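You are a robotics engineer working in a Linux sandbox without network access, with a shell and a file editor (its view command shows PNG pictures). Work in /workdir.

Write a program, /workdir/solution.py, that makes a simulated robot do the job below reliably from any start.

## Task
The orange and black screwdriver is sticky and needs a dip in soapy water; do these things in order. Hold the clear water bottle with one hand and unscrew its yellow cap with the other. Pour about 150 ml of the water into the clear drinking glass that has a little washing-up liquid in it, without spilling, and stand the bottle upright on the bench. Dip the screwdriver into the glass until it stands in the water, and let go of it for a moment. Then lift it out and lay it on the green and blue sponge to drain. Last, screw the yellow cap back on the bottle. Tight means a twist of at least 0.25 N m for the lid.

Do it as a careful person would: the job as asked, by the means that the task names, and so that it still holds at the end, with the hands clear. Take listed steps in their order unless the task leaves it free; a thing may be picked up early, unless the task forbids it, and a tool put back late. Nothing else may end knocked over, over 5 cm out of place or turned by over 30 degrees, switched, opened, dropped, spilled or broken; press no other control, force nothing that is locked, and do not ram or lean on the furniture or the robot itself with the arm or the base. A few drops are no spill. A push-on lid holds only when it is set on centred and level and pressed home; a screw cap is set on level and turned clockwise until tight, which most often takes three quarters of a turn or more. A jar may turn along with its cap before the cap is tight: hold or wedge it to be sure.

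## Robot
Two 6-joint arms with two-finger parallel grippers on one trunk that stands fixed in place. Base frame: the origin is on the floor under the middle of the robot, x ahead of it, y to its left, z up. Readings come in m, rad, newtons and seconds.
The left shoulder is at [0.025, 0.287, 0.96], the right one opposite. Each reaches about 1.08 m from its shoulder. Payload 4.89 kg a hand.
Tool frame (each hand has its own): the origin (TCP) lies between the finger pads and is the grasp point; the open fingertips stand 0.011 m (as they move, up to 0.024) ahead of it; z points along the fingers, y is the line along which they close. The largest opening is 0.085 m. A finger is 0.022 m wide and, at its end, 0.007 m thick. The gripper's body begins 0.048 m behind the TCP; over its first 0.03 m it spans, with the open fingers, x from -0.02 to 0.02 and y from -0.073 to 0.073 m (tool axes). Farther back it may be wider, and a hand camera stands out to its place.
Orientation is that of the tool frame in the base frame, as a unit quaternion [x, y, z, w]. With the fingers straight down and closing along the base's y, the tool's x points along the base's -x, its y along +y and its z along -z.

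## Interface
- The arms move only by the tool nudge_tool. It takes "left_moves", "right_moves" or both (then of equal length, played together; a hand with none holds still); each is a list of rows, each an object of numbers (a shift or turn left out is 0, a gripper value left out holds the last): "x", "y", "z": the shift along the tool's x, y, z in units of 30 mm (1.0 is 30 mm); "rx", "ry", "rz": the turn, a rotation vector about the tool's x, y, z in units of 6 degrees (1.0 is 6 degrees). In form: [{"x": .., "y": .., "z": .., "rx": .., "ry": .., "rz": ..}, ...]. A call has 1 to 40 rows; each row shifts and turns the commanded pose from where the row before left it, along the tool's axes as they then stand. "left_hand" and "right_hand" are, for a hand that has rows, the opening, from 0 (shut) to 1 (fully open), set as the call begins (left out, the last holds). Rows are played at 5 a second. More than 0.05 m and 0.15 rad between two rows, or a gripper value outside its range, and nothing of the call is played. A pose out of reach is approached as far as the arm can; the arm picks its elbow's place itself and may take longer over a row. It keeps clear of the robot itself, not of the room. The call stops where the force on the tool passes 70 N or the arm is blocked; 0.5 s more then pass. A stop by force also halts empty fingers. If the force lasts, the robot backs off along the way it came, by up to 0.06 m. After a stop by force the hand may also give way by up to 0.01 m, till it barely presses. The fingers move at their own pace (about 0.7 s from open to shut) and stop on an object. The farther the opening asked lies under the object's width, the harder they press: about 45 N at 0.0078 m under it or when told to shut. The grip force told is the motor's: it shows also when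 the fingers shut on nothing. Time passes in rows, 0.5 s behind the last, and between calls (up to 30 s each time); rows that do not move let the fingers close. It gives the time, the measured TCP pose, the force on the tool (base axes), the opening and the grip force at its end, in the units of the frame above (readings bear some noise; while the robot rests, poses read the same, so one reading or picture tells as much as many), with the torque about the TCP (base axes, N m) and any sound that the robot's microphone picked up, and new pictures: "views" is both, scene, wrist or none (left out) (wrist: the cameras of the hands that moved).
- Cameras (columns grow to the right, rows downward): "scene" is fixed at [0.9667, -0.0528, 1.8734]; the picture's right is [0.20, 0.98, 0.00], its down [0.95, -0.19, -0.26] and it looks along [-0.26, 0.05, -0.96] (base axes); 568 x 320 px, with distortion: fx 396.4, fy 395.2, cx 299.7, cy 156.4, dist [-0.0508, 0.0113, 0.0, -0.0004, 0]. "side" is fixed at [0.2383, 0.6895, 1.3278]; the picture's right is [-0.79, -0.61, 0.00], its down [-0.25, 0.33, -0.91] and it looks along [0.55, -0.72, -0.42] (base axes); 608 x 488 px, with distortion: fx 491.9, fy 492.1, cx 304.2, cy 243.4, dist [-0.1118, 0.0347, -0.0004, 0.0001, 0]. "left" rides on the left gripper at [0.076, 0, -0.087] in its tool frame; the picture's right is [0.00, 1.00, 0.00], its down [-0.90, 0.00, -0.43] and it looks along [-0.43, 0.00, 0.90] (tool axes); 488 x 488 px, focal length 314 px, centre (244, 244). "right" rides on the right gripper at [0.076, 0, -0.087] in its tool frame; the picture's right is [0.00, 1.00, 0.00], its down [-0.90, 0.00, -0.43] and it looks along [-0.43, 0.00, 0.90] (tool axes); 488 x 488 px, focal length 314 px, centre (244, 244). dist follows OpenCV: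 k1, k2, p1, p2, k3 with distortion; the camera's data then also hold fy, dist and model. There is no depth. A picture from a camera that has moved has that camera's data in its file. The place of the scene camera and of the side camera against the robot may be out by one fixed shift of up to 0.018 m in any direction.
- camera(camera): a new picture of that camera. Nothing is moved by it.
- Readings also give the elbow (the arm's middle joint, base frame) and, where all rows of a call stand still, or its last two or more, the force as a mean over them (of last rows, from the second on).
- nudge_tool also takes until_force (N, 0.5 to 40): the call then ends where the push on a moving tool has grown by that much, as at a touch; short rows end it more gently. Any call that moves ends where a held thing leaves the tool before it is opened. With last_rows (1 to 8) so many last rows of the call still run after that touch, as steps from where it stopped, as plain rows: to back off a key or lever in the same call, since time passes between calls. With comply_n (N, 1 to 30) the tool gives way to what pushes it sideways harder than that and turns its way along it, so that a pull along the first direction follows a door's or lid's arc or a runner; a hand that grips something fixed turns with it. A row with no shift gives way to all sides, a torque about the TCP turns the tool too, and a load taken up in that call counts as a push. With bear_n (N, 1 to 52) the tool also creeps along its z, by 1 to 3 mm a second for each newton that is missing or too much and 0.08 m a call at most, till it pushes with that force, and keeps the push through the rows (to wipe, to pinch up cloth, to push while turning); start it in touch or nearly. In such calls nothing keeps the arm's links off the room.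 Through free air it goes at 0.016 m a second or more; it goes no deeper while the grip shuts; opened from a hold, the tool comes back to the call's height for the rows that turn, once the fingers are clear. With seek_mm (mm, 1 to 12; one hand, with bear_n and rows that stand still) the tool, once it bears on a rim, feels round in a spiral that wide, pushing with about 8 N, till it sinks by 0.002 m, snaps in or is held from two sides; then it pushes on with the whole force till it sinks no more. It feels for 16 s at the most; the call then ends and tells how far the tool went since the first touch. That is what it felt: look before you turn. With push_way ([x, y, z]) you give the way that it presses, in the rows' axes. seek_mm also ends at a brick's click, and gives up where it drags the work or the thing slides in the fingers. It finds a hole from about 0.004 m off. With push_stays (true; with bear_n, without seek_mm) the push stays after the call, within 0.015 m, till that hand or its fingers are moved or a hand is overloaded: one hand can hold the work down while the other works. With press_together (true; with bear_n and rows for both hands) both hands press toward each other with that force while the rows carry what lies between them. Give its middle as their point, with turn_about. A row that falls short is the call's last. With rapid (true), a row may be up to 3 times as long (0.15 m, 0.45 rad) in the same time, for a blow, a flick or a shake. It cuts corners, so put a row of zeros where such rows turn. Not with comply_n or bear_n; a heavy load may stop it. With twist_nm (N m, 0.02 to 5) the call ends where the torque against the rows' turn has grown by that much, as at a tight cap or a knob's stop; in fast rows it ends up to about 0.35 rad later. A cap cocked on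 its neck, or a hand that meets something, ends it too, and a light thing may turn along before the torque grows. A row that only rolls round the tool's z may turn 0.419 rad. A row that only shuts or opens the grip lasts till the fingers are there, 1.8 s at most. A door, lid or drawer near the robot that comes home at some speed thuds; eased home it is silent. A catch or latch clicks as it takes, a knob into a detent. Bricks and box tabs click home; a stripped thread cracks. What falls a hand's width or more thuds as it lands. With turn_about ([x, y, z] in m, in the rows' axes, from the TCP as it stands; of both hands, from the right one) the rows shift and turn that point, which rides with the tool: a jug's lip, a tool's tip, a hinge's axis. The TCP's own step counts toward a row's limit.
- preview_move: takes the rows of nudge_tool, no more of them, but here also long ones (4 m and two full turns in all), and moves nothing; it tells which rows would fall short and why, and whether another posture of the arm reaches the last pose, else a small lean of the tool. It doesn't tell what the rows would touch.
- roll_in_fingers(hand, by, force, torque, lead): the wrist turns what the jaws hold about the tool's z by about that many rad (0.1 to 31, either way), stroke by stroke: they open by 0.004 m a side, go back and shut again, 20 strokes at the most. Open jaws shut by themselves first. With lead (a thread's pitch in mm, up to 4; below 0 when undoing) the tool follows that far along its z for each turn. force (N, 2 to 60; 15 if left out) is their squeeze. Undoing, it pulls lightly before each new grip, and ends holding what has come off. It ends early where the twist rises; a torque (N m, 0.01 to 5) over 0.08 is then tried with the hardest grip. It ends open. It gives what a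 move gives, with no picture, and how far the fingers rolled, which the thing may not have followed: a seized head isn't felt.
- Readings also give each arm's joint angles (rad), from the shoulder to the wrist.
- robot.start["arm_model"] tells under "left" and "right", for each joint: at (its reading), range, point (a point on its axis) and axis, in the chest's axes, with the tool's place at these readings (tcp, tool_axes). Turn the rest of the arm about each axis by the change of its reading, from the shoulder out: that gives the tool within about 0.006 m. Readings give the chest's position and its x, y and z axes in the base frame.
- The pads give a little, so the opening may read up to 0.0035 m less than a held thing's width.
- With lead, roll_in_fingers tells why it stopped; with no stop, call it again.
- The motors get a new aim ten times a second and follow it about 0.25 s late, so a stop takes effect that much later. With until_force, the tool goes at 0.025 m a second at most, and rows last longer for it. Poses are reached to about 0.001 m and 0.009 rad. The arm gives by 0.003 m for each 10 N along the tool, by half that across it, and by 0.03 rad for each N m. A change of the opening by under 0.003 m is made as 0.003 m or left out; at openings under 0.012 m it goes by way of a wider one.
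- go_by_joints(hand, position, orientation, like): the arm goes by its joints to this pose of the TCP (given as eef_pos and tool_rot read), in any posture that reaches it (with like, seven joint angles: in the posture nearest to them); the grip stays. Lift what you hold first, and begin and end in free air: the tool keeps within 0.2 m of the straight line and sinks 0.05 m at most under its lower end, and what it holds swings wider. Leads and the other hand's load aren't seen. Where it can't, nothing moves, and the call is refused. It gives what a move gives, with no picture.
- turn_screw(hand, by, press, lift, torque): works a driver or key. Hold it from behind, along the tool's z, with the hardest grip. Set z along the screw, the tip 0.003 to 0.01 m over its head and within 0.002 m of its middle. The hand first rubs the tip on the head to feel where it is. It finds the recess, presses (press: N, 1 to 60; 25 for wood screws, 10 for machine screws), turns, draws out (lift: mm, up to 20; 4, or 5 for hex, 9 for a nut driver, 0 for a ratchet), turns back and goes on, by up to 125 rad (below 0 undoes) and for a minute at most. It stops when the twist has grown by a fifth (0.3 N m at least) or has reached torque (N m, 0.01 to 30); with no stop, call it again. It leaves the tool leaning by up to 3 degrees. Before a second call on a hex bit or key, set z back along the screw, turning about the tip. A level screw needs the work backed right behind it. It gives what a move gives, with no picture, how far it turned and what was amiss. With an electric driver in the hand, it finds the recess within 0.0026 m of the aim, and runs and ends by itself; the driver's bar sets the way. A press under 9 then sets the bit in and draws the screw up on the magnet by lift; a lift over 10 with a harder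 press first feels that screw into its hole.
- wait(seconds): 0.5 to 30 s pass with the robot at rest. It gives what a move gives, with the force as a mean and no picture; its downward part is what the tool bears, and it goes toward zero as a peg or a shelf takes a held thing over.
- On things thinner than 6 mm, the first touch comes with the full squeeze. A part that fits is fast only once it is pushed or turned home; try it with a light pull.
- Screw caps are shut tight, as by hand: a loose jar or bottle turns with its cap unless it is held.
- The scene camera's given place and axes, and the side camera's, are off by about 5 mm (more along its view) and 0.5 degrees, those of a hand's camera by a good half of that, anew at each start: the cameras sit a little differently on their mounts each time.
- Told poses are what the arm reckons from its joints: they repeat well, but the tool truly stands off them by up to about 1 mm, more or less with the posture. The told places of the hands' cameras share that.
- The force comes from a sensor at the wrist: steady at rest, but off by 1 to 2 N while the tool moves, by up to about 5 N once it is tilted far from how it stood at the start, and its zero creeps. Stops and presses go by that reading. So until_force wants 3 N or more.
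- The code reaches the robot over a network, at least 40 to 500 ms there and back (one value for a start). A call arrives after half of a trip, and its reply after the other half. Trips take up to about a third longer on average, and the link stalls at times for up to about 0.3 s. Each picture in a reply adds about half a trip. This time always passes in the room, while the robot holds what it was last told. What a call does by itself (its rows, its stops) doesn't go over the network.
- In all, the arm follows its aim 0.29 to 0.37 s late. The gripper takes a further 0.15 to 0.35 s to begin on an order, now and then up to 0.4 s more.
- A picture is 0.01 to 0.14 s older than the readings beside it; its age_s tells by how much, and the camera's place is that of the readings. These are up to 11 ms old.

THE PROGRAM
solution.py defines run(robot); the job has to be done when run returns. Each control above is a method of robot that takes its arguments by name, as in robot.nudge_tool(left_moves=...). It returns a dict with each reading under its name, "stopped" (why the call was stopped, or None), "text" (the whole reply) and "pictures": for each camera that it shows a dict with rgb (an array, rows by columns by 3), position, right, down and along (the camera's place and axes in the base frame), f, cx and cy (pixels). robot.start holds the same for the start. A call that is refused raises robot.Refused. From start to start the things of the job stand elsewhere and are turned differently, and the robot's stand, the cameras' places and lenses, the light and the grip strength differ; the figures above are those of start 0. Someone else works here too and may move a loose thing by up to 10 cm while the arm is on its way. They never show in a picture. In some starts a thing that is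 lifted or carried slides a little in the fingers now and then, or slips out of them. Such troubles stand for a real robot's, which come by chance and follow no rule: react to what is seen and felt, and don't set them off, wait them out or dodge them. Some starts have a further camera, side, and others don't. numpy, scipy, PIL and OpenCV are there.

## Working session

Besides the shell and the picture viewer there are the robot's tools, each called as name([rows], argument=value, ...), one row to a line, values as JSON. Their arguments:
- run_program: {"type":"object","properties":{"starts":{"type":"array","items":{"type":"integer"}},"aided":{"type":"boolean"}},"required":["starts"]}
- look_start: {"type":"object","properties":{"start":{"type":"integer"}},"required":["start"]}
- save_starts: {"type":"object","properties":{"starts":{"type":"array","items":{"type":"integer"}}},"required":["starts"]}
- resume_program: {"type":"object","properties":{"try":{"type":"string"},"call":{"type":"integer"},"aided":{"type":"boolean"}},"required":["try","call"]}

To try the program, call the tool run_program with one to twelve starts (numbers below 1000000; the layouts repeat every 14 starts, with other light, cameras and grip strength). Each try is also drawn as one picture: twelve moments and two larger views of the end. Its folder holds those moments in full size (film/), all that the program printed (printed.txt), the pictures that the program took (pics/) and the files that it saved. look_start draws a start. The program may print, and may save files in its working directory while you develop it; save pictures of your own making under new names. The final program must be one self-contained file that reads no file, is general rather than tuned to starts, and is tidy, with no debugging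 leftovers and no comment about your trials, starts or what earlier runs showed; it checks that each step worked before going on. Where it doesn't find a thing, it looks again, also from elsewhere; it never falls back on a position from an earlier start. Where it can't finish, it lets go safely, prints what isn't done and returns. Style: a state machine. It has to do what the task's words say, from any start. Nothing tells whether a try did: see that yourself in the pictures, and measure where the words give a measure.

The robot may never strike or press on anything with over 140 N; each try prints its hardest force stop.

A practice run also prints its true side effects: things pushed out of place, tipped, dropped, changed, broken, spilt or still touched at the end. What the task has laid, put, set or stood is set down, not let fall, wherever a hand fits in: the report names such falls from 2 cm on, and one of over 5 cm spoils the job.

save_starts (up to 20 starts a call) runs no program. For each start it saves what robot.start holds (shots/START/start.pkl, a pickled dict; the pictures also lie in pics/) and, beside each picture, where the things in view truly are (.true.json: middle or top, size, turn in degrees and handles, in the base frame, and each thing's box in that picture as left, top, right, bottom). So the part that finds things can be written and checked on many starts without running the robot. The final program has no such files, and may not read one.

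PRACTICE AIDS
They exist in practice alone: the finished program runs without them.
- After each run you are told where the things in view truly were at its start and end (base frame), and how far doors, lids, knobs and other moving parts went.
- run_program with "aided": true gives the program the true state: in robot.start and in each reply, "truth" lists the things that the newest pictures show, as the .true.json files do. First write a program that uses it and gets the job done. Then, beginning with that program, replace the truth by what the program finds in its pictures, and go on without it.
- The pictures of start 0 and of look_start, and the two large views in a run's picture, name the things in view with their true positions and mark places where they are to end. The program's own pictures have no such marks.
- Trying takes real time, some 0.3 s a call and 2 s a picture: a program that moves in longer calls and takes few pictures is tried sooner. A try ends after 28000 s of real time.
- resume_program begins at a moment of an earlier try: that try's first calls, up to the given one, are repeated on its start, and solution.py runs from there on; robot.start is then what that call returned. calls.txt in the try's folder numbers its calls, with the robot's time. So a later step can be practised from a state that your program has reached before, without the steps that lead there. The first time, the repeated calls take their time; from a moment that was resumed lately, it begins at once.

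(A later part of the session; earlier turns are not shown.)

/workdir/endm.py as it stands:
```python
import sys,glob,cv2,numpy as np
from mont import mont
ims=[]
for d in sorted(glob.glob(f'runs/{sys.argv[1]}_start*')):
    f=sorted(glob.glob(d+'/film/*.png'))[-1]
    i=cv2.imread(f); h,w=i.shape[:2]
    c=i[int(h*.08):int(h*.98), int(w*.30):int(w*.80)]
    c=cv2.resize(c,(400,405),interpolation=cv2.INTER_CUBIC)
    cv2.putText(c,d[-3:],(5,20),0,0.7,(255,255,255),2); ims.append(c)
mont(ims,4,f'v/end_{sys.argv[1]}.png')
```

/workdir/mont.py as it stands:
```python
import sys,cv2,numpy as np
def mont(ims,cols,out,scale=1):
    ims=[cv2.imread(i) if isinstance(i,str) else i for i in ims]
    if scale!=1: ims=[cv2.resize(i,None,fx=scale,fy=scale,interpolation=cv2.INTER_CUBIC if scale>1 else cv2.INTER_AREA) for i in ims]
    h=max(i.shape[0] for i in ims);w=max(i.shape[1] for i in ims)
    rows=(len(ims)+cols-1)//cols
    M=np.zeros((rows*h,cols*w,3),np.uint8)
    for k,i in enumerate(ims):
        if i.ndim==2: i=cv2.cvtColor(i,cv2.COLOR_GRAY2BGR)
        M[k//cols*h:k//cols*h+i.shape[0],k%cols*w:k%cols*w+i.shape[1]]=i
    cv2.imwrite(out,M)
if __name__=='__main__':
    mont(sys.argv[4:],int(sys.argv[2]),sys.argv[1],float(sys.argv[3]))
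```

View /workdir/v/end_038.png

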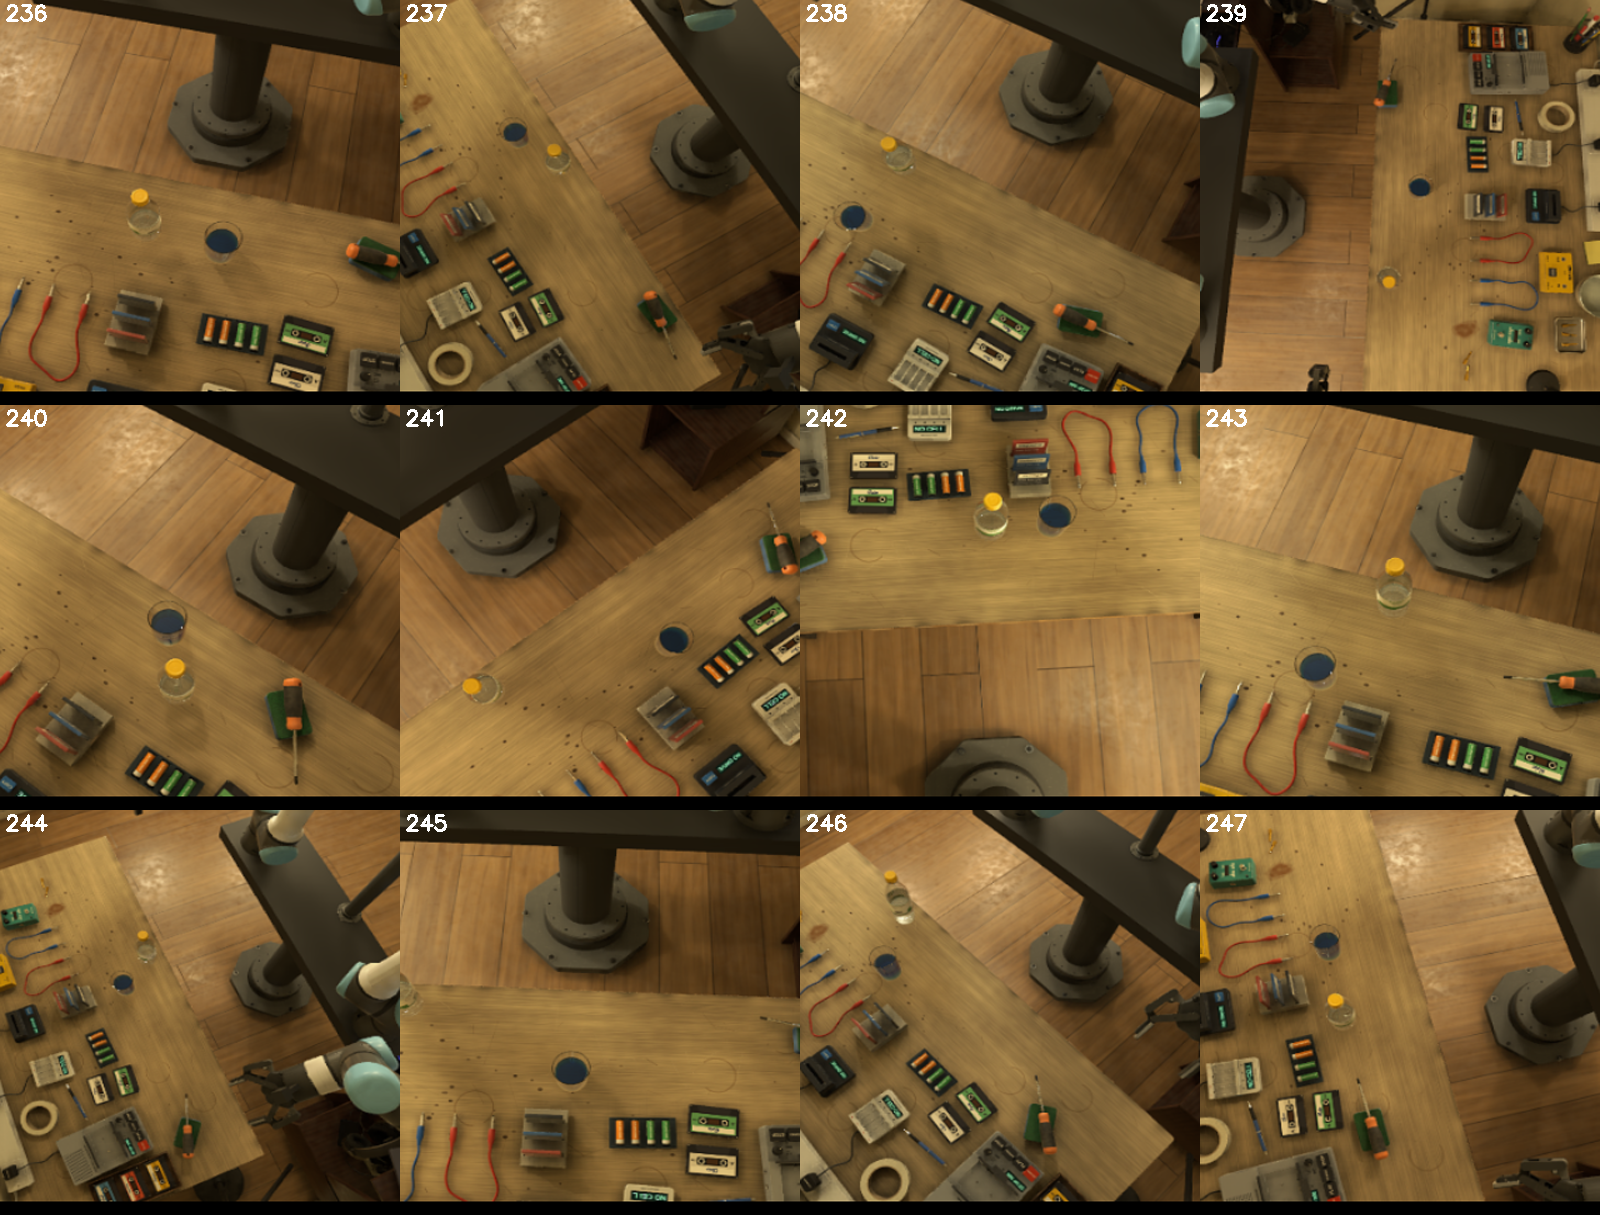

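```bash
cd /workdir && cat src/1_core.py
```

```text
"""Pour water into a glass of soap, dip a screwdriver in it, drain it on a sponge, recap the bottle.

The file has five parts: geometry, the robot, sight, a model of the bench with a planner on it,
and the state machine that does the job. Lengths are in m, angles in rad, volumes in ml.
"""
import copy
import itertools
import math
from collections import Counter, namedtuple
from contextlib import contextmanager, suppress
from enum import Enum

import cv2
import numpy as np
from scipy import ndimage
from scipy.spatial.transform import Rotation, Slerp

BENCH = 0.75
UP = np.array([0.0, 0.0, 1.0])
AHEAD = np.array([1.0, 0.0, 0.0])
DEG = math.pi / 180
NO_BALLS = np.array([[0.0, 0.0, -9.0, 0.0]])

# The things are round: each is a table of (distance along its axis, radius there).
BOTTLE = np.array([[0, .026], [.008, .032], [.136, .032], [.19, .013], [.193, .017], [.2, .017],
                   [.203, .014], [.213, .0135]])
RING = np.array([[.197, .0156], [.2015, .0156]])
LABEL = np.array([[.061, .031], [.109, .031]])
CAP = np.array([[0, .0158], [.0115, .0157], [.013, .0143]])
HANDLE = np.array([[0, .007], [.003, .0125], [.008, .0157], [.018, .0162], [.05, .0153], [.07, .0139],
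                   [.081, .0125], [.095, .0127], [.101, .011], [.104, .007]])
DRIVER = np.vstack([HANDLE, [[.106, .003], [.204, .003]]])
GLASS_INSIDE = np.array([[.011, .029], [.11, .0335]])
MOUTH, LIP_RADIUS, CAP_SEAT, CAP_HEIGHT, THREAD_RISE = 0.213, 0.012, 0.203, 0.013, 0.0025
DRIVER_LENGTH, HANDLE_RADIUS, DRIVER_BALANCE, LYING_SLOPE = 0.204, 0.016, 0.058, 0.045
HANDLE_BANDS = (0.019, 0.0805)  # the handle is black between these, orange outside
GLASS_RIM, GLASS_RADIUS, GLASS_FLOOR, SOAP_LEVEL = 0.11, 0.035, 0.011, 0.018
SPONGE_SIZE = (0.092, 0.0625, 0.032)
GLASS = np.array([[0, GLASS_RADIUS - 0.003], [GLASS_RIM, GLASS_RADIUS + 0.001]])
PROFILES = {"bottle": BOTTLE, "cap": CAP, "driver": DRIVER, "glass": GLASS}

WANTED, TIGHTENING_TORQUE, LEAST_TURN = 150.0, 0.45, 3.0
FIRST_TILT, LAST_TILT = 45 * DEG, 106 * DEG


class Setback(Exception):
    """A step did not work; the state machine decides what to do next."""


class Impasse(Setback):
    """A step cannot be done, however often it is tried."""


# ---------------------------------------------------------------- geometry

def dot(a, b):
    return np.sum(a * b, axis=-1, keepdims=True)


def length(v):
    return np.linalg.norm(v, axis=-1)


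def unit(v):
    return v / np.maximum(length(v), 1e-9)[..., None]


def heading(angle):
    angle = np.asarray(angle, float)
    return np.stack([np.cos(angle), np.sin(angle), np.zeros_like(angle)], axis=-1)


def bearing(v):
    return np.arctan2(v[..., 1], v[..., 0])


def level(v):
    return v * [1.0, 1.0, 0.0]


def on_bench(xy, height=0.0):
    xy = np.asarray(xy, float)[..., :2]
    return np.concatenate([xy, np.full_like(xy[..., :1], BENCH + height)], axis=-1)


def around(count):
    return np.arange(count) * 2 * math.pi / count


def ramp(value, low, high):
    return np.clip((value - low) / (high - low), 0.0, 1.0)


def pose(position, z, x):
    """4x4 poses with their z along z and their x as near to x as can be."""
    position, z, x = np.broadcast_arrays(position, z, x)
    z = unit(z)
    x = unit(x - dot(x, z) * z)
    poses = np.zeros(z.shape[:-1] + (4, 4))
    poses[..., :3, :] = np.stack([x, np.cross(z, x), z, position], axis=-1)
    poses[..., 3, 3] = 1.0
    return poses


def place_of(poses):
    return poses[..., :3, 3]


def moved(poses, shift):
    return pose(place_of(poses) + shift, poses[..., :3, 2], poses[..., :3, 0])


def raised(poses, height):
    return moved(poses, height * UP)


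def backed(poses, distance):
    return moved(poses, -distance * poses[..., :3, 2])


def apply(poses, points):
    return points @ np.swapaxes(poses[..., :3, :3], -1, -2) + poses[..., None, :3, 3]


def course(*poses):
    """Key poses, for one candidate or for many, stacked into paths."""
    return np.stack(np.broadcast_arrays(*poses), axis=-3)


def strides(poses):
    """The shifts and the turns between successive poses."""
    axes = Rotation.from_matrix(poses[:, :3, :3])
    return length(np.diff(place_of(poses), axis=0)), (axes[:-1].inv() * axes[1:]).magnitude()


def resample(poses, step, turn, ease=1):
    """The path in strides no longer than step and turn, speeding up and down over ease strides."""
    distances, angles = strides(poses)
    marks = np.concatenate([[0], np.cumsum(np.maximum(distances / step, angles / turn) + 1e-6)])
    for count in itertools.count(1):
        index = np.arange(count)
        weights = np.minimum(1.0, np.minimum(index + 1, count - index) / ease)
        if weights.sum() >= marks[-1]:
            break
    at = np.minimum(np.concatenate([[0], np.cumsum(weights)]) * marks[-1] / weights.sum(), marks[-1])
    axes = Slerp(marks, Rotation.from_matrix(poses[:, :3, :3]))(at).as_matrix()
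    places = np.stack([np.interp(at, marks, column) for column in place_of(poses).T], axis=-1)
    return pose(places, axes[:, :, 2], axes[:, :, 0])


def axis_pose(origin, axis):
    """A pose for a round thing: its z is the thing's axis."""
    return pose(origin, axis, np.where(np.abs(axis[..., 2:]) < 0.9, UP, AHEAD))


def balls_along(profile, spacing=0.018):
    """Spheres (x, y, z, radius) on the z axis that stand in for a round thing."""
    inset = 0.6 * profile[0, 1]
    span = profile[-1, 0] - inset
    along = inset + np.linspace(0, span, max(1, round(span / spacing)))
    return np.column_stack([0 * along, 0 * along, along, np.interp(along, *profile.T) + 0.002])


def carried(poses, balls):
    places = apply(poses, balls[..., :3])
    return np.concatenate([places, np.broadcast_to(balls[..., 3:], places.shape[:-1] + (1,))], axis=-1)


def gaps_between(balls, others):
    """The gap from each of the spheres to the nearest of the others."""
    a, b = balls[..., :3], others[:, :3]
    squares = dot(a, a) - 2 * a @ b.T + dot(b, b).T
    return (np.sqrt(np.maximum(squares, 0)) - others[:, 3]).min(axis=-1) - balls[..., 3]


# ---------------------------------------------------------------- the robot

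UPPER_ARM, FOREARM, WRIST_SIDE, WRIST_LINK, HAND_LENGTH = 0.425, 0.392, 0.134, 0.1, 0.242
FULL_OPENING, FINGERTIP, FINGER_WIDTH = 0.085, 0.023, 0.022
ROW_SHIFT, ROW_TURN = 0.03, 6 * DEG  # the units of nudge_tool's rows
CAMERA_PLACE, CAMERA_TILT = np.array([0.076, 0.0, -0.0875]), math.asin(0.43)
# Among an arm's spheres: the forearm; then the hand, its fingers and their pads, each with what they hold.
FOREARM_BALLS, HAND_BALLS, FINGER_BALLS, PAD_BALLS = slice(5, 11), slice(16, None), slice(21, None), slice(27, None)

Load = namedtuple("Load", "name pose width")  # a held thing, its pose in the tool frame


def hand_balls(opening):
    """Spheres that cover the gripper and its camera, in the tool frame; the pads come last."""
    shut, half = 1 - opening / FULL_OPENING, opening / 2
    knuckle = np.array([0, 0.055 - 0.005 * shut, -0.085 + 0.022 * shut, 0.018])
    finger = np.array([0, half + 0.015, -0.045 + 0.018 * shut, 0.016])
    pads = [[0, half + 0.002, z + 0.012 * shut, 0.01] for z in (-0.014, 0.002)]
    body = [[0, 0, -0.135, .042], [0, 0, -0.095, .04], [0.085, 0, -0.1, .027], [0.055, 0, -0.115, .015],
            [-0.043, 0, -0.1, .024]]
    sides = np.array([knuckle, (knuckle + finger) / 2, finger, *pads])
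    return np.vstack([body, np.stack([sides, sides * [1, -1, 1, 1]], axis=1).reshape(-1, 4)])


class Arm:
    """Kinematics, shape and latest readings of one arm.

    Each tool pose has two wrist postures: the plain one suits work from above, the flipped one
    keeps the wrist high when the hand is level.
    """

    def __init__(self, name, start):
        model = start["arm_model"][name]
        self.name = name
        self.side = 1.0 if name == "left" else -1.0
        self.base = np.add(start["chest position"], model["point"][0])
        self.limits = np.delete(np.array(model["range"]), 2, axis=0)
        self.load = None
        self.read(start)

    def read(self, reply):
        axes = Rotation.from_quat(reply[self.name + "_tool_rot"]).as_matrix()
        self.pose = pose(np.array(reply[self.name + "_eef_pos"]), axes[:, 2], axes[:, 0])
        self.joints = np.delete(reply[self.name + "_joint angles"], 2)
        self.flipped = bool(self.joints[4] < 0)
        self.opening = reply[self.name + "_grip_width"]

    def holds(self, name):
        return self.load is not None and self.load.name == name

    def held_pose(self):
        return self.pose @ self.load.pose

    def note_grip(self, placed):
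        """Record how the held thing sits in the fingers, given its pose in the base frame."""
        local = np.linalg.inv(self.pose) @ placed
        self.load = self.load._replace(pose=axis_pose(place_of(local), local[:3, 2]))

    def home(self, flipped):
        """A pose well above the bench on the arm's own side."""
        place = np.array([0.62 if flipped else 0.52, 0.44 * self.side, 1.17])
        return pose(place, AHEAD - 0.5 * UP, UP) if flipped else pose(place, -UP, -AHEAD)

    def _plane(self, swing):
        return heading(-self.side * swing), heading(-self.side * (swing + math.pi / 2))

    def solve(self, poses, flipped):
        """Joint angles for the poses, NaN where they are out of reach."""
        x, y, z = (poses[..., :3, i] for i in range(3))
        wrist = place_of(poses) - HAND_LENGTH * z - self.base
        sign = -1.0 if flipped else 1.0
        with np.errstate(invalid="ignore"):
            swing = -self.side * bearing(wrist) - np.arcsin(WRIST_SIDE / length(level(wrist)))
            out, inward = self._plane(swing)
            pitch = np.arctan2(-sign * dot(z, out)[..., 0], -sign * z[..., 2])
            link = np.cos(pitch)[..., None] * out - np.sin(pitch)[..., None] * UP
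            end = wrist - WRIST_LINK * link
            far, high = dot(end, out)[..., 0], end[..., 2]
            elbow = np.arccos((far ** 2 + high ** 2 - UPPER_ARM ** 2 - FOREARM ** 2) / (2 * UPPER_ARM * FOREARM))
            shoulder = np.arctan2(far, high) - np.arctan2(FOREARM * np.sin(elbow), UPPER_ARM + FOREARM * np.cos(elbow))
            middle = self.limits[3].mean()
            bend = (shoulder + elbow - pitch - middle + math.pi) % (2 * math.pi) + middle - math.pi
            yaw = sign * np.arccos(np.clip(dot(z, inward)[..., 0], -1, 1))
            roll = np.arctan2(-self.side * dot(y, link), -dot(x, link))[..., 0]
        return np.stack([swing, shoulder, elbow, bend, yaw, roll], axis=-1)

    def frames(self, joints):
        """The tool's poses, and spheres that cover the links and the wrist."""
        _, shoulder, elbow, bend, yaw, roll = (joints[..., i, None] for i in range(6))
        out, inward = self._plane(joints[..., 0])
        pitch = shoulder + elbow - bend
        knee = self.base + UPPER_ARM * (np.sin(shoulder) * out + np.cos(shoulder) * UP)
        end = knee + FOREARM * (np.sin(shoulder + elbow) * out + np.cos(shoulder + elbow) * UP)
        link = np.cos(pitch) * out - np.sin(pitch) * UP
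        z = np.cos(yaw) * inward - np.sin(yaw) * (np.sin(pitch) * out + np.cos(pitch) * UP)
        x = self.side * np.sin(roll) * np.cross(z, link) - np.cos(roll) * link
        corner = end + WRIST_SIDE * inward
        wrist = corner + WRIST_LINK * link
        places = ([self.base + part * (knee - self.base) + WRIST_SIDE * inward for part in (0.4, 0.7, 1.0)]
                  + [knee + part * (end - knee) for part in (0, 0.2, 0.37, 0.54, 0.7, 0.85, 1.0)]
                  + [end + 0.065 * inward, corner - 0.015 * link, corner + 0.045 * link,
                     wrist - 0.015 * z, wrist + 0.03 * z, wrist + 0.07 * z])
        radii = np.array([.06, .06, .075, .068, .05, .047, .047, .047, .047, .058, .045, .05, .045, .05, .045, .043])
        places = np.stack(places, axis=-2)
        balls = np.concatenate([places, np.broadcast_to(radii[:, None], places.shape[:-1] + (1,))], axis=-1)
        return pose(wrist + HAND_LENGTH * z, z, x), balls

    def balls(self, joints, opening, load):
        """Spheres for links, wrist, hand and held thing, in this order."""
        tool, links = self.frames(joints)
        parts = [links, carried(tool, hand_balls(opening))]
        if load is not None:
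            parts.append(carried(tool @ load.pose, balls_along(PROFILES[load.name])))
        return np.concatenate(parts, axis=-2)

    def balls_now(self):
        return self.balls(self.joints, self.opening, self.load)

    def freedom(self, joints):
        """How far the joints are from their ends and from singular postures, scaled like a gap."""
        to_ends = np.minimum(joints - self.limits[:, 0], self.limits[:, 1] - joints).min(axis=-1)
        return np.minimum.reduce([0.15 * (to_ends - 0.03), 0.1 * (joints[..., 2] - 0.2),
                                  0.1 * (np.abs(np.sin(joints[..., 4])) - 0.15)])


class Dropped(Setback):
    """A held thing has left the fingers."""

    def __init__(self, name):
        super().__init__(f"the {name} slipped out of the fingers")
        self.name = name


class Rig:
    """The robot's controls, in terms of poses."""

    def __init__(self, robot):
        self.robot = robot
        self.left, self.right = self.arms = Arm("left", robot.start), Arm("right", robot.start)

    def other(self, arm):
        return self.left if arm is self.right else self.right

    def call(self, control, **arguments):
        try:
            reply = getattr(self.robot, control)(**arguments)
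        except self.robot.Refused as refusal:
            raise Setback(f"{control} was refused: {refusal}") from refusal
        for arm in self.arms:
            arm.read(reply)
        for arm in self.arms:
            if arm.load is not None and arm.opening < 0.6 * arm.load.width:
                name, arm.load = arm.load.name, None
                raise Dropped(name)
        return reply

    def follow(self, arm, poses, step=0.035, turn=0.12, touch=None):
        """Move through the poses. With touch (N), stop at that push and tell whether it came."""
        path = np.concatenate([arm.pose[None], np.reshape(poses, (-1, 4, 4))])
        path = resample(path, step, turn, ease=1 if touch else 3)[1:]
        options = {"until_force": touch} if touch else {}
        while len(path):
            batch, path = path[:38], path[38:]
            stops = resample(np.stack([arm.pose, batch[0]]), 0.045, 0.14)[:-1]
            steps = np.concatenate([stops, batch])
            steps = np.linalg.inv(steps[:-1]) @ steps[1:]
            rotations = Rotation.from_matrix(steps[:, :3, :3]).as_rotvec()
            numbers = np.hstack([place_of(steps) / ROW_SHIFT, rotations / ROW_TURN])
            rows = [dict(zip(("x", "y", "z", "rx", "ry", "rz"), row)) for row in numbers.round(5).tolist()]
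            reply = self.call("nudge_tool", **{arm.name + "_moves": rows}, **options)
            if reply["stopped"] and touch:
                return True
            shift, twist = strides(np.stack([arm.pose, batch[-1]]))
            if reply["stopped"] or shift[0] > 0.012 or twist[0] > 0.06:
                raise Setback(f"the {arm.name} hand fell short ({reply['stopped'] or 'out of reach'})")
        return False

    def fingers(self, arm, opening):
        share = min(1.0, opening / FULL_OPENING)
        self.call("nudge_tool", **{arm.name + "_moves": [{"x": 0}], arm.name + "_hand": share})

    def release(self, arm, opening):
        arm.load = None
        self.fingers(arm, opening)
        if arm.opening < opening - 0.008:
            self.wait(1.0)

    def wait(self, seconds):
        self.call("wait", seconds=seconds)

    def change_posture(self, arm, flipped):
        goal = arm.home(flipped)
        self.call("go_by_joints", hand=arm.name, position=place_of(goal).tolist(),
                  orientation=Rotation.from_matrix(goal[:3, :3]).as_quat().tolist(),
                  like=np.insert(arm.solve(goal, flipped), 2, 0.0).tolist())
        if arm.flipped != flipped:
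            raise Setback(f"the {arm.name} wrist did not change its posture")

    def picture(self, camera):
        return self.robot.camera(camera=camera)["pictures"][camera]
```

run_program(starts=[1403,5220,17777,48211,90314,123462,260007,377919,500509,654321,777791,912346])

```text
start 1403: the program ran to its end; ended at 485 s after 224 calls; force stops 0; side effects: none; picture: runs/039_start1403/film.png
truly, at the start (base frame, m): water bottle middle [0.673, 0.114, 0.856], turned 173.0 degrees; drinking glass middle [0.795, 0.015, 0.805], turned 122.0 degrees; repair bench top top [0.96, -0.07, 0.75], turned 0.0 degrees; cross screwdriver middle [0.67, -0.482, 0.765], turned 61.0 degrees; sponge middle [0.778, 0.366, 0.766]; lid middle [0.673, 0.114, 0.96], turned 173.0 degrees; tape stop key middle [0.909, 0.344, 0.794], slid to -0.0 (shut 0.0, open 0.004); tape rewind key middle [0.907, 0.378, 0.794], slid to -0.0 (shut 0.0, open 0.004)
truly, at the end (base frame, m): water bottle middle [0.642, -0.363, 0.856], turned 150.0 degrees; drinking glass middle [0.795, 0.015, 0.805], turned 122.0 degrees; repair bench top top [0.96, -0.07, 0.75], turned 0.0 degrees; cross screwdriver middle [0.745, 0.377, 0.794], turned 153.0 degrees; sponge middle [0.778, 0.366, 0.766]; lid middle [0.642, -0.363, 0.96], turned -38.0 degrees
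truly, parts that move: tape stop key slides from 0 (shut) to 4 (open) mm: -0 at the start, -0 to -0 on the way, -0 at the end; tape rewind key slides from 0 (shut) to 4 (open) mm: -0 at the start, -0 to -0 on the way, -0 at the end; tape play key slides from 0 (shut) to 4 (open) mm: -0 at the start, -0 to -0 on the way, -0 at the end; tape volume knob turns from 0 (shut) to 270 (open) degrees: 0 at the start, 0 to 0 on the way, 0 at the end; pedal power switch slides from 0 (shut) to 12 (open) mm: 0 at the start, 0 to 0 on the way, 0 at the end; pedal footswitch slides from 0 (shut) to 3 (open) mm: -0 at the start, -0 to -0 on the way, -0 at the end; echo mix knob turns from 0 (shut) to 270 (open) degrees: 0 at the start, 0 to 0 on the way, 0 at the end; echo time knob turns from 0 (shut) to 270 (open) degrees: 0 at the start, 0 to 0 on the way, 0 at the end
SURVEY
HOLD_BOTTLE
STEADY_BOTTLE
UNSCREW
PUT_CAP_DOWN
POUR
STAND_BOTTLE
TAKE_DRIVER
DIP
TAKE_DRIVER
DRAIN
HOLD_BOTTLE
STEADY_BOTTLE
TAKE_CAP
SCREW_ON
CLEAR_HANDS
Done, with about 150 ml poured.

start 5220: the program ran to its end; ended at 541 s after 220 calls; force stops 0; side effects: none; picture: runs/039_start5220/film.png
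truly, at the start (base frame, m): water bottle middle [0.68, 0.235, 0.856], turned 38.0 degrees; drinking glass middle [0.783, 0.078, 0.805], turned -62.0 degrees; repair bench top top [1.01, -0.02, 0.75], turned 0.0 degrees; cross screwdriver middle [0.722, -0.472, 0.765], turned -56.0 degrees; sponge middle [0.732, 0.393, 0.766]; lid middle [0.68, 0.235, 0.96], turned 38.0 degrees; tape rewind key middle [0.957, 0.428, 0.794], slid to -0.0 (shut 0.0, open 0.004); tape stop key middle [0.959, 0.394, 0.794], slid to -0.0 (shut 0.0, open 0.004); tape play key middle [0.955, 0.462, 0.794], slid to -0.0 (shut 0.0, open 0.004)
truly, at the end (base frame, m): water bottle middle [0.726, -0.121, 0.856], turned 12.0 degrees; drinking glass middle [0.783, 0.078, 0.805], turned -62.0 degrees; repair bench top top [1.01, -0.02, 0.75], turned 0.0 degrees; cross screwdriver middle [0.707, 0.371, 0.795], turned -123.0 degrees; sponge middle [0.732, 0.393, 0.766]; lid middle [0.726, -0.121, 0.96], turned -142.0 degrees
truly, parts that move: tape rewind key slides from 0 (shut) to 4 (open) mm: -0 at the start, -0 to -0 on the way, -0 at the end; tape stop key slides from 0 (shut) to 4 (open) mm: -0 at the start, -0 to -0 on the way, -0 at the end; tape play key slides from 0 (shut) to 4 (open) mm: -0 at the start, -0 to -0 on the way, -0 at the end; tape volume knob turns from 0 (shut) to 270 (open) degrees: 0 at the start, 0 to 0 on the way, 0 at the end; pedal footswitch slides from 0 (shut) to 3 (open) mm: -0 at the start, -0 to -0 on the way, -0 at the end; echo mix knob turns from 0 (shut) to 270 (open) degrees: 0 at the start, 0 to 0 on the way, 0 at the end; echo time knob turns from 0 (shut) to 270 (open) degrees: 0 at the start, 0 to 0 on the way, 0 at the end; tape record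 key slides from 0 (shut) to 4 (open) mm: -0 at the start, -0 to -0 on the way, -0 at the end
SURVEY
HOLD_BOTTLE
STEADY_BOTTLE
UNSCREW
PUT_CAP_DOWN
POUR
STAND_BOTTLE
TAKE_DRIVER
DIP
TAKE_DRIVER
DRAIN
HOLD_BOTTLE
STEADY_BOTTLE
TAKE_CAP
SCREW_ON
CLEAR_HANDS
Done, with about 149 ml poured.

start 17777: the program ran to its end; ended at 461 s after 216 calls; force stops 0; side effects: none; picture: runs/039_start17777/film.png
truly, at the start (base frame, m): water bottle middle [0.714, 0.102, 0.856], turned -109.0 degrees; drinking glass middle [0.851, -0.066, 0.805], turned -5.0 degrees; repair bench top top [1.01, -0.02, 0.75], turned 0.0 degrees; cross screwdriver middle [0.857, -0.336, 0.765], turned -139.0 degrees; sponge middle [0.701, 0.351, 0.766]; lid middle [0.714, 0.102, 0.96], turned -110.0 degrees
truly, at the end (base frame, m): water bottle middle [0.686, 0.122, 0.856], turned -105.0 degrees; drinking glass middle [0.851, -0.066, 0.805], turned -5.0 degrees; repair bench top top [1.01, -0.02, 0.75], turned 0.0 degrees; cross screwdriver middle [0.73, 0.353, 0.794], turned 16.0 degrees; sponge middle [0.7, 0.344, 0.766]; lid middle [0.686, 0.122, 0.96], turned 31.0 degrees
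truly, parts that move: echo mix knob turns from 0 (shut) to 270 (open) degrees: 0 at the start, 0 to 0 on the way, 0 at the end; echo time knob turns from 0 (shut) to 270 (open) degrees: 0 at the start, 0 to 0 on the way, 0 at the end; pedal footswitch slides from 0 (shut) to 3 (open) mm: -0 at the start, -0 to -0 on the way, -0 at the end; tape rewind key slides from 0 (shut) to 4 (open) mm: -0 at the start, -0 to -0 on the way, -0 at the end; tape play key slides from 0 (shut) to 4 (open) mm: -0 at the start, -0 to -0 on the way, -0 at the end; tape stop key slides from 0 (shut) to 4 (open) mm: -0 at the start, -0 to -0 on the way, -0 at the end; tape record key slides from 0 (shut) to 4 (open) mm: -0 at the start, -0 to -0 on the way, -0 at the end; tape volume knob turns from 0 (shut) to 270 (open) degrees: 0 at the start, 0 to 0 on the way, 0 at the end
SURVEY
HOLD_BOTTLE
STEADY_BOTTLE
UNSCREW
PUT_CAP_DOWN
POUR
STAND_BOTTLE
TAKE_DRIVER
DIP
TAKE_DRIVER
DRAIN
HOLD_BOTTLE
STEADY_BOTTLE
TAKE_CAP
SCREW_ON
CLEAR_HANDS
Done, with about 147 ml poured.

start 48211: the program ran to its end; ended at 579 s after 238 calls; force stops 0; side effects: none; picture: runs/039_start48211/film.png
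truly, at the start (base frame, m): water bottle middle [0.779, 0.077, 0.856], turned -174.0 degrees; drinking glass middle [0.79, -0.205, 0.805], turned -164.0 degrees; repair bench top top [0.96, -0.07, 0.75], turned 0.0 degrees; cross screwdriver middle [0.68, -0.339, 0.765], turned -9.0 degrees; sponge middle [0.79, 0.298, 0.766]; lid middle [0.779, 0.077, 0.96], turned -174.0 degrees
truly, at the end (base frame, m): water bottle middle [0.761, -0.041, 0.856], turned -148.0 degrees; drinking glass middle [0.79, -0.205, 0.805], turned -164.0 degrees; repair bench top top [0.96, -0.07, 0.75], turned 0.0 degrees; cross screwdriver middle [0.789, 0.268, 0.796], turned -88.0 degrees; sponge middle [0.79, 0.298, 0.766]
truly, parts that move: tape rewind key slides from 0 (shut) to 4 (open) mm: -0 at the start, -0 to -0 on the way, -0 at the end; tape play key slides from 0 (shut) to 4 (open) mm: -0 at the start, -0 to -0 on the way, -0 at the end; tape stop key slides from 0 (shut) to 4 (open) mm: -0 at the start, -0 to -0 on the way, -0 at the end; tape volume knob turns from 0 (shut) to 270 (open) degrees: 0 at the start, 0 to 0 on the way, 0 at the end; pedal power switch slides from 0 (shut) to 12 (open) mm: 0 at the start, 0 to 0 on the way, 0 at the end; pedal footswitch slides from 0 (shut) to 3 (open) mm: -0 at the start, -0 to -0 on the way, -0 at the end; dock copy key slides from 0 (shut) to 3 (open) mm: -0 at the start, -0 to -0 on the way, -0 at the end; tape record key slides from 0 (shut) to 4 (open) mm: -0 at the start, -0 to -0 on the way, -0 at the end
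SURVEY
HOLD_BOTTLE
STEADY_BOTTLE
UNSCREW
PUT_CAP_DOWN
POUR
STAND_BOTTLE
TAKE_DRIVER
DIP
TAKE_DRIVER
DRAIN
HOLD_BOTTLE
STEADY_BOTTLE
TAKE_CAP
SCREW_ON
CLEAR_HANDS
Done, with about 150 ml poured.

start 90314: the program ran to its end; ended at 537 s after 243 calls; force stops 0; side effects: none; picture: runs/039_start90314/film.png
truly, at the start (base frame, m): water bottle middle [0.816, 0.039, 0.856], turned 134.0 degrees; drinking glass middle [0.871, -0.215, 0.805], turned -4.0 degrees; repair bench top top [1.01, -0.07, 0.75], turned 0.0 degrees; cross screwdriver middle [0.737, -0.384, 0.765], turned 3.0 degrees; sponge middle [0.849, 0.367, 0.766]; lid middle [0.816, 0.039, 0.96], turned 134.0 degrees
truly, at the end (base frame, m): water bottle middle [0.688, -0.198, 0.856], turned 106.0 degrees; drinking glass middle [0.871, -0.215, 0.805], turned -4.0 degrees; repair bench top top [1.01, -0.07, 0.75], turned 0.0 degrees; cross screwdriver middle [0.856, 0.338, 0.793], turned -86.0 degrees; sponge middle [0.849, 0.367, 0.766]; lid middle [0.688, -0.198, 0.96], turned -10.0 degrees
truly, parts that move: tape stop key slides from 0 (shut) to 4 (open) mm: -0 at the start, -0 to -0 on the way, -0 at the end; pedal footswitch slides from 0 (shut) to 3 (open) mm: -0 at the start, -0 to -0 on the way, -0 at the end; pedal power switch slides from 0 (shut) to 12 (open) mm: 0 at the start, 0 to 0 on the way, 0 at the end; dock copy key slides from 0 (shut) to 3 (open) mm: -0 at the start, -0 to -0 on the way, -0 at the end; tape play key slides from 0 (shut) to 4 (open) mm: -0 at the start, -0 to -0 on the way, -0 at the end; tape rewind key slides from 0 (shut) to 4 (open) mm: -0 at the start, -0 to -0 on the way, -0 at the end; tape record key slides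 from 0 (shut) to 4 (open) mm: -0 at the start, -0 to -0 on the way, -0 at the end; tape volume knob turns from 0 (shut) to 270 (open) degrees: 0 at the start, 0 to 0 on the way, 0 at the end
SURVEY
HOLD_BOTTLE
STEADY_BOTTLE
UNSCREW
PUT_CAP_DOWN
POUR
STAND_BOTTLE
TAKE_DRIVER
DIP
TAKE_DRIVER
DRAIN
HOLD_BOTTLE
STEADY_BOTTLE
TAKE_CAP
SCREW_ON
CLEAR_HANDS
Done, with about 152 ml poured.

start 123462: the program ran to its end; ended at 543 s after 224 calls; force stops 0; side effects: none; picture: runs/039_start123462/film.png
truly, at the start (base frame, m): water bottle middle [0.631, 0.225, 0.856], turned -68.0 degrees; drinking glass middle [0.69, -0.219, 0.805], turned -48.0 degrees; repair bench top top [0.96, -0.02, 0.75], turned 0.0 degrees; cross screwdriver middle [0.778, -0.372, 0.765], turned -33.0 degrees; sponge middle [0.727, 0.061, 0.766]; lid middle [0.631, 0.225, 0.96], turned -68.0 degrees
truly, at the end (base frame, m): water bottle middle [0.755, -0.11, 0.856], turned -104.0 degrees; drinking glass middle [0.69, -0.219, 0.805], turned -48.0 degrees; repair bench top top [0.96, -0.02, 0.75], turned 0.0 degrees; cross screwdriver middle [0.749, 0.084, 0.795], turned 50.0 degrees; sponge middle [0.727, 0.061, 0.766]
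truly, parts that move: tape stop key slides from 0 (shut) to 4 (open) mm: -0 at the start, -0 to -0 on the way, -0 at the end; tape rewind key slides from 0 (shut) to 4 (open) mm: -0 at the start, -0 to -0 on the way, -0 at the end; tape volume knob turns from 0 (shut) to 270 (open) degrees: 0 at the start, 0 to 0 on the way, 0 at the end; tape play key slides from 0 (shut) to 4 (open) mm: -0 at the start, -0 to -0 on the way, -0 at the end; pedal power switch slides from 0 (shut) to 12 (open) mm: 0 at the start, 0 to 0 on the way, 0 at the end; pedal footswitch slides from 0 (shut) to 3 (open) mm: -0 at the start, -0 to -0 on the way, -0 at the end
SURVEY
HOLD_BOTTLE
STEADY_BOTTLE
UNSCREW
PUT_CAP_DOWN
POUR
STAND_BOTTLE
TAKE_DRIVER
DIP
TAKE_DRIVER
DRAIN
HOLD_BOTTLE
STEADY_BOTTLE
TAKE_CAP
SCREW_ON
CLEAR_HANDS
Done, with about 154 ml poured.

start 260007: the program ran to its end; ended at 526 s after 216 calls; force stops 0; side effects: none; picture: runs/039_start260007/film.png
truly, at the start (base frame, m): water bottle middle [0.622, 0.032, 0.856], turned -122.0 degrees; drinking glass middle [0.691, -0.252, 0.805], turned 20.0 degrees; repair bench top top [0.96, -0.07, 0.75], turned 0.0 degrees; cross screwdriver middle [0.722, -0.431, 0.765], turned 106.0 degrees; sponge middle [0.636, 0.387, 0.766]; lid middle [0.622, 0.032, 0.96], turned -122.0 degrees
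truly, at the end (base frame, m): water bottle middle [0.636, -0.12, 0.856], turned -112.0 degrees; drinking glass middle [0.691, -0.252, 0.805], turned 20.0 degrees; repair bench top top [0.96, -0.07, 0.75], turned 0.0 degrees; cross screwdriver middle [0.644, 0.42, 0.795], turned 79.0 degrees; sponge middle [0.636, 0.387, 0.766]; lid middle [0.636, -0.12, 0.96], turned 13.0 degrees
truly, parts that move: tape rewind key slides from 0 (shut) to 4 (open) mm: -0 at the start, -0 to -0 on the way, -0 at the end; tape play key slides from 0 (shut) to 4 (open) mm: -0 at the start, -0 to -0 on the way, -0 at the end; tape stop key slides from 0 (shut) to 4 (open) mm: -0 at the start, -0 to -0 on the way, -0 at the end; pedal power switch slides from 0 (shut) to 12 (open) mm: 0 at the start, 0 to 0 on the way, 0 at the end; echo time knob turns from 0 (shut) to 270 (open) degrees: 0 at the start, 0 to 0 on the way, 0 at the end; echo mix knob turns from 0 (shut) to 270 (open) degrees: 0 at the start, 0 to 0 on the way, 0 at the end; tape record key slides from 0 (shut) to 4 (open) mm: -0 at the start, -0 to -0 on the way, -0 at the end; tape volume knob turns from 0 (shut) to 270 (open) degrees: 0 at the start, 0 to 0 on the way, 0 at the end
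SURVEY
HOLD_BOTTLE
STEADY_BOTTLE
UNSCREW
PUT_CAP_DOWN
POUR
STAND_BOTTLE
TAKE_DRIVER
DIP
TAKE_DRIVER
DRAIN
HOLD_BOTTLE
STEADY_BOTTLE
TAKE_CAP
SCREW_ON
CLEAR_HANDS
Done, with about 146 ml poured.

start 377919: the program ran to its end; ended at 501 s after 230 calls; force stops 0; side effects: none; picture: runs/039_start377919/film.png
truly, at the start (base frame, m): water bottle middle [0.673, 0.114, 0.856], turned 173.0 degrees; drinking glass middle [0.795, 0.015, 0.805], turned 122.0 degrees; repair bench top top [0.96, -0.07, 0.75], turned 0.0 degrees; cross screwdriver middle [0.67, -0.482, 0.765], turned 61.0 degrees; sponge middle [0.778, 0.366, 0.766]; lid middle [0.673, 0.114, 0.96], turned 173.0 degrees
truly, at the end (base frame, m): water bottle middle [0.636, -0.36, 0.856], turned 157.0 degrees; drinking glass middle [0.797, 0.015, 0.805], turned 122.0 degrees; repair bench top top [0.96, -0.07, 0.75], turned 0.0 degrees; cross screwdriver middle [0.751, 0.386, 0.795], turned 150.0 degrees; sponge middle [0.778, 0.366, 0.766]; lid middle [0.636, -0.36, 0.96], turned -39.0 degrees
truly, parts that move: tape rewind key slides from 0 (shut) to 4 (open) mm: -0 at the start, -0 to -0 on the way, -0 at the end; tape play key slides from 0 (shut) to 4 (open) mm: -0 at the start, -0 to -0 on the way, -0 at the end; tape stop key slides from 0 (shut) to 4 (open) mm: -0 at the start, -0 to -0 on the way, -0 at the end; tape volume knob turns from 0 (shut) to 270 (open) degrees: 0 at the start, 0 to 0 on the way, 0 at the end; pedal power switch slides from 0 (shut) to 12 (open) mm: 0 at the start, 0 to 0 on the way, 0 at the end; pedal footswitch slides from 0 (shut) to 3 (open) mm: -0 at the start, -0 to -0 on the way, -0 at the end; echo mix knob turns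 from 0 (shut) to 270 (open) degrees: 0 at the start, 0 to 0 on the way, 0 at the end; echo time knob turns from 0 (shut) to 270 (open) degrees: 0 at the start, 0 to 0 on the way, 0 at the end
SURVEY
HOLD_BOTTLE
STEADY_BOTTLE
UNSCREW
PUT_CAP_DOWN
POUR
STAND_BOTTLE
TAKE_DRIVER
DIP
TAKE_DRIVER
DRAIN
HOLD_BOTTLE
STEADY_BOTTLE
TAKE_CAP
SCREW_ON
CLEAR_HANDS
Done, with about 152 ml poured.

start 500509: the program ran to its end; ended at 839 s after 369 calls; force stops 0; side effects: none; picture: runs/039_start500509/film.png
truly, at the start (base frame, m): water bottle middle [0.779, 0.077, 0.856], turned -174.0 degrees; drinking glass middle [0.79, -0.205, 0.805], turned -164.0 degrees; repair bench top top [0.96, -0.07, 0.75], turned 0.0 degrees; cross screwdriver middle [0.68, -0.339, 0.765], turned -9.0 degrees; sponge middle [0.79, 0.298, 0.766]; lid middle [0.779, 0.077, 0.96], turned -174.0 degrees
truly, at the end (base frame, m): water bottle middle [0.636, -0.161, 0.856], turned 166.0 degrees; drinking glass middle [0.79, -0.205, 0.805], turned -164.0 degrees; repair bench top top [0.96, -0.07, 0.75], turned 0.0 degrees; cross screwdriver middle [0.792, 0.267, 0.793], turned -83.0 degrees; sponge middle [0.79, 0.298, 0.766]; lid middle [0.636, -0.161, 0.96], turned -33.0 degrees
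truly, parts that move: tape rewind key slides from 0 (shut) to 4 (open) mm: -0 at the start, -0 to -0 on the way, -0 at the end; tape play key slides from 0 (shut) to 4 (open) mm: -0 at the start, -0 to -0 on the way, -0 at the end; tape stop key slides from 0 (shut) to 4 (open) mm: -0 at the start, -0 to -0 on the way, -0 at the end; tape volume knob turns from 0 (shut) to 270 (open) degrees: 0 at the start, 0 to 0 on the way, 0 at the end; pedal power switch slides from 0 (shut) to 12 (open) mm: 0 at the start, 0 to 0 on the way, 0 at the end; dock copy key slides from 0 (shut) to 3 (open) mm: -0 at the start, -0 to -0 on the way, -0 at the end; tape record key slides from 0 (shut) to 4 (open) mm: -0 at the start, -0 to -0 on the way, -0 at the end; tape recorder lid turns from 0 (shut) to 100 (open) degrees: -0 at the start, -0 to -0 on the way, -0 at the end
SURVEY
HOLD_BOTTLE
STEADY_BOTTLE
  setback: the fingers missed the bottle
HOLD_BOTTLE
  setback: the bottle is not where the plan had it
HOLD_BOTTLE
STEADY_BOTTLE
UNSCREW
PUT_CAP_DOWN
POUR
STAND_BOTTLE
TAKE_DRIVER
DIP
TAKE_DRIVER
DRAIN
HOLD_BOTTLE
STEADY_BOTTLE
TAKE_CAP
SCREW_ON
  setback: the cap slipped out of the fingers
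SEARCH
TAKE_CAP
SCREW_ON
  setback: the cap has slid in the fingers
TAKE_CAP
  setback: the cap slipped out of the fingers
SEARCH
TAKE_CAP
  setback: the cap is not where the plan had it
TAKE_CAP
PUT_CAP_DOWN
TAKE_CAP
PUT_CAP_DOWN
TAKE_CAP
SCREW_ON
  setback: the cap has slid in the fingers
TAKE_CAP
SCREW_ON
CLEAR_HANDS
Done, with about 155 ml poured.

start 654321: the program ran to its end; ended at 510 s after 212 calls; force stops 0; side effects: none; picture: runs/039_start654321/film.png
truly, at the start (base frame, m): water bottle middle [0.673, 0.114, 0.856], turned 173.0 degrees; drinking glass middle [0.795, 0.015, 0.805], turned 122.0 degrees; repair bench top top [0.96, -0.07, 0.75], turned 0.0 degrees; cross screwdriver middle [0.67, -0.482, 0.765], turned 61.0 degrees; sponge middle [0.778, 0.366, 0.766]; lid middle [0.673, 0.114, 0.96], turned 173.0 degrees
truly, at the end (base frame, m): water bottle middle [0.64, -0.36, 0.856], turned 156.0 degrees; drinking glass middle [0.795, 0.015, 0.805], turned 122.0 degrees; repair bench top top [0.96, -0.07, 0.75], turned 0.0 degrees; cross screwdriver middle [0.755, 0.389, 0.796], turned 136.0 degrees; sponge middle [0.778, 0.366, 0.766]; lid middle [0.64, -0.36, 0.96], turned -39.0 degrees
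truly, parts that move: tape rewind key slides from 0 (shut) to 4 (open) mm: -0 at the start, -0 to -0 on the way, -0 at the end; tape play key slides from 0 (shut) to 4 (open) mm: -0 at the start, -0 to -0 on the way, -0 at the end; tape stop key slides from 0 (shut) to 4 (open) mm: -0 at the start, -0 to -0 on the way, -0 at the end; tape volume knob turns from 0 (shut) to 270 (open) degrees: 0 at the start, 0 to 0 on the way, 0 at the end; pedal power switch slides from 0 (shut) to 12 (open) mm: 0 at the start, 0 to 0 on the way, 0 at the end; pedal footswitch slides from 0 (shut) to 3 (open) mm: -0 at the start, -0 to -0 on the way, -0 at the end; echo mix knob turns from 0 (shut) to 270 (open) degrees: 0 at the start, 0 to 0 on the way, 0 at the end; echo time knob turns from 0 (shut) to 270 (open) degrees: 0 at the start, 0 to 0 on the way, 0 at the end
SURVEY
HOLD_BOTTLE
STEADY_BOTTLE
UNSCREW
PUT_CAP_DOWN
POUR
STAND_BOTTLE
TAKE_DRIVER
DIP
TAKE_DRIVER
DRAIN
HOLD_BOTTLE
STEADY_BOTTLE
TAKE_CAP
SCREW_ON
CLEAR_HANDS
Done, with about 149 ml poured.

start 777791: the program ran to its end; ended at 519 s after 224 calls; force stops 0; side effects: none; picture: runs/039_start777791/film.png
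truly, at the start (base frame, m): water bottle middle [0.753, 0.303, 0.856], turned 88.0 degrees; drinking glass middle [0.795, -0.005, 0.805], turned 101.0 degrees; repair bench top top [0.96, -0.02, 0.75], turned 0.0 degrees; cross screwdriver middle [0.699, -0.493, 0.765], turned 61.0 degrees; sponge middle [0.688, 0.502, 0.766]; lid middle [0.753, 0.303, 0.96], turned 88.0 degrees
truly, at the end (base frame, m): water bottle middle [0.64, -0.361, 0.856], turned 61.0 degrees; drinking glass middle [0.797, -0.006, 0.805], turned 101.0 degrees; repair bench top top [0.96, -0.02, 0.75], turned 0.0 degrees; cross screwdriver middle [0.677, 0.474, 0.795], turned -105.0 degrees; sponge middle [0.688, 0.502, 0.766]; lid middle [0.64, -0.361, 0.96], turned -127.0 degrees
truly, parts that move: tape stop key slides from 0 (shut) to 4 (open) mm: -0 at the start, -0 to -0 on the way, -0 at the end; tape rewind key slides from 0 (shut) to 4 (open) mm: -0 at the start, -0 to -0 on the way, -0 at the end; tape play key slides from 0 (shut) to 4 (open) mm: -0 at the start, -0 to -0 on the way, -0 at the end; tape record key slides from 0 (shut) to 4 (open) mm: -0 at the start, -0 to -0 on the way, -0 at the end; tape volume knob turns from 0 (shut) to 270 (open) degrees: 0 at the start, 0 to 0 on the way, 0 at the end; tape recorder lid turns from 0 (shut) to 100 (open) degrees: -0 at the start, -0 to -0 on the way, -0 at the end; pedal footswitch slides from 0 (shut) to 3 (open) mm: -0 at the start, -0 to -0 on the way, -0 at the end; pedal power switch slides from 0 (shut) to 12 (open) mm: 0 at the start, 0 to 0 on the way, 0 at the end
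SURVEY
HOLD_BOTTLE
STEADY_BOTTLE
UNSCREW
PUT_CAP_DOWN
POUR
STAND_BOTTLE
TAKE_DRIVER
DIP
TAKE_DRIVER
DRAIN
HOLD_BOTTLE
STEADY_BOTTLE
TAKE_CAP
SCREW_ON
CLEAR_HANDS
Done, with about 150 ml poured.

start 912346: the program ran to its end; ended at 568 s after 236 calls; force stops 0; side effects: none; picture: runs/039_start912346/film.png
truly, at the start (base frame, m): water bottle middle [0.717, 0.088, 0.856], turned 33.0 degrees; drinking glass middle [0.797, -0.182, 0.805], turned -22.0 degrees; repair bench top top [0.96, -0.02, 0.75], turned 0.0 degrees; cross screwdriver middle [0.753, -0.076, 0.765], turned 168.0 degrees; sponge middle [0.801, 0.425, 0.766]; lid middle [0.717, 0.088, 0.96], turned 33.0 degrees
truly, at the end (base frame, m): water bottle middle [0.64, -0.361, 0.856], turned 14.0 degrees; drinking glass middle [0.797, -0.182, 0.805], turned -22.0 degrees; repair bench top top [0.96, -0.02, 0.75], turned 0.0 degrees; cross screwdriver middle [0.823, 0.466, 0.786], turned 53.0 degrees; sponge middle [0.802, 0.424, 0.766]; lid middle [0.64, -0.361, 0.96], turned -147.0 degrees
truly, parts that move: tape stop key slides from 0 (shut) to 4 (open) mm: -0 at the start, -0 to -0 on the way, -0 at the end; pedal footswitch slides from 0 (shut) to 3 (open) mm: -0 at the start, -0 to -0 on the way, -0 at the end; pedal power switch slides from 0 (shut) to 12 (open) mm: 0 at the start, 0 to 0 on the way, 0 at the end; tape play key slides from 0 (shut) to 4 (open) mm: -0 at the start, -0 to -0 on the way, -0 at the end; tape rewind key slides from 0 (shut) to 4 (open) mm: -0 at the start, -0 to -0 on the way, -0 at the end; tape record key slides from 0 (shut) to 4 (open) mm: -0 at the start, -0 to -0 on the way, -0 at the end; tape volume knob turns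 from 0 (shut) to 270 (open) degrees: 0 at the start, 0 to 0 on the way, 0 at the end; tape recorder lid turns from 0 (shut) to 100 (open) degrees: -0 at the start, -0 to -0 on the way, -0 at the end
SURVEY
HOLD_BOTTLE
STEADY_BOTTLE
UNSCREW
PUT_CAP_DOWN
POUR
STAND_BOTTLE
TAKE_DRIVER
DIP
TAKE_DRIVER
DRAIN
HOLD_BOTTLE
STEADY_BOTTLE
TAKE_CAP
SCREW_ON
CLEAR_HANDS
SEARCH
Done, with about 149 ml poured.
```

```bash
cd /workdir && python3 endm.py 039 && ls runs/039_start912346/pics/*.png | tail -26 | xargs -n1 basename | tr '\n' ' '; echo; ls runs/039_start500509/pics/*.png | head -24 | xargs -n1 basename | tr '\n' ' '
```

```text
185_left.png 190_left.png 191_right.png 194_scene.png 197_left.png 199_left.png 206_left.png 207_left.png 215_left.png 217_scene.png 220_left.png 222_left.png 225_scene.png 228_right.png 230_right.png 235_right.png 238_right.png 239_right.png 252_left.png 254_scene.png 255_scene.png 259_left.png 261_left.png 265_right.png 267_right.png 269_scene.png 
000_left.png 000_right.png 000_scene.png 000_side.png 003_left.png 006_left.png 011_right.png 014_right.png 016_scene.png 017_scene.png 022_left.png 025_left.png 031_left.png 033_left.png 043_scene.png 046_left.png 050_scene.png 054_left.png 056_left.png 064_right.png 067_right.png 072_scene.png 081_right.png 082_scene.png 
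```

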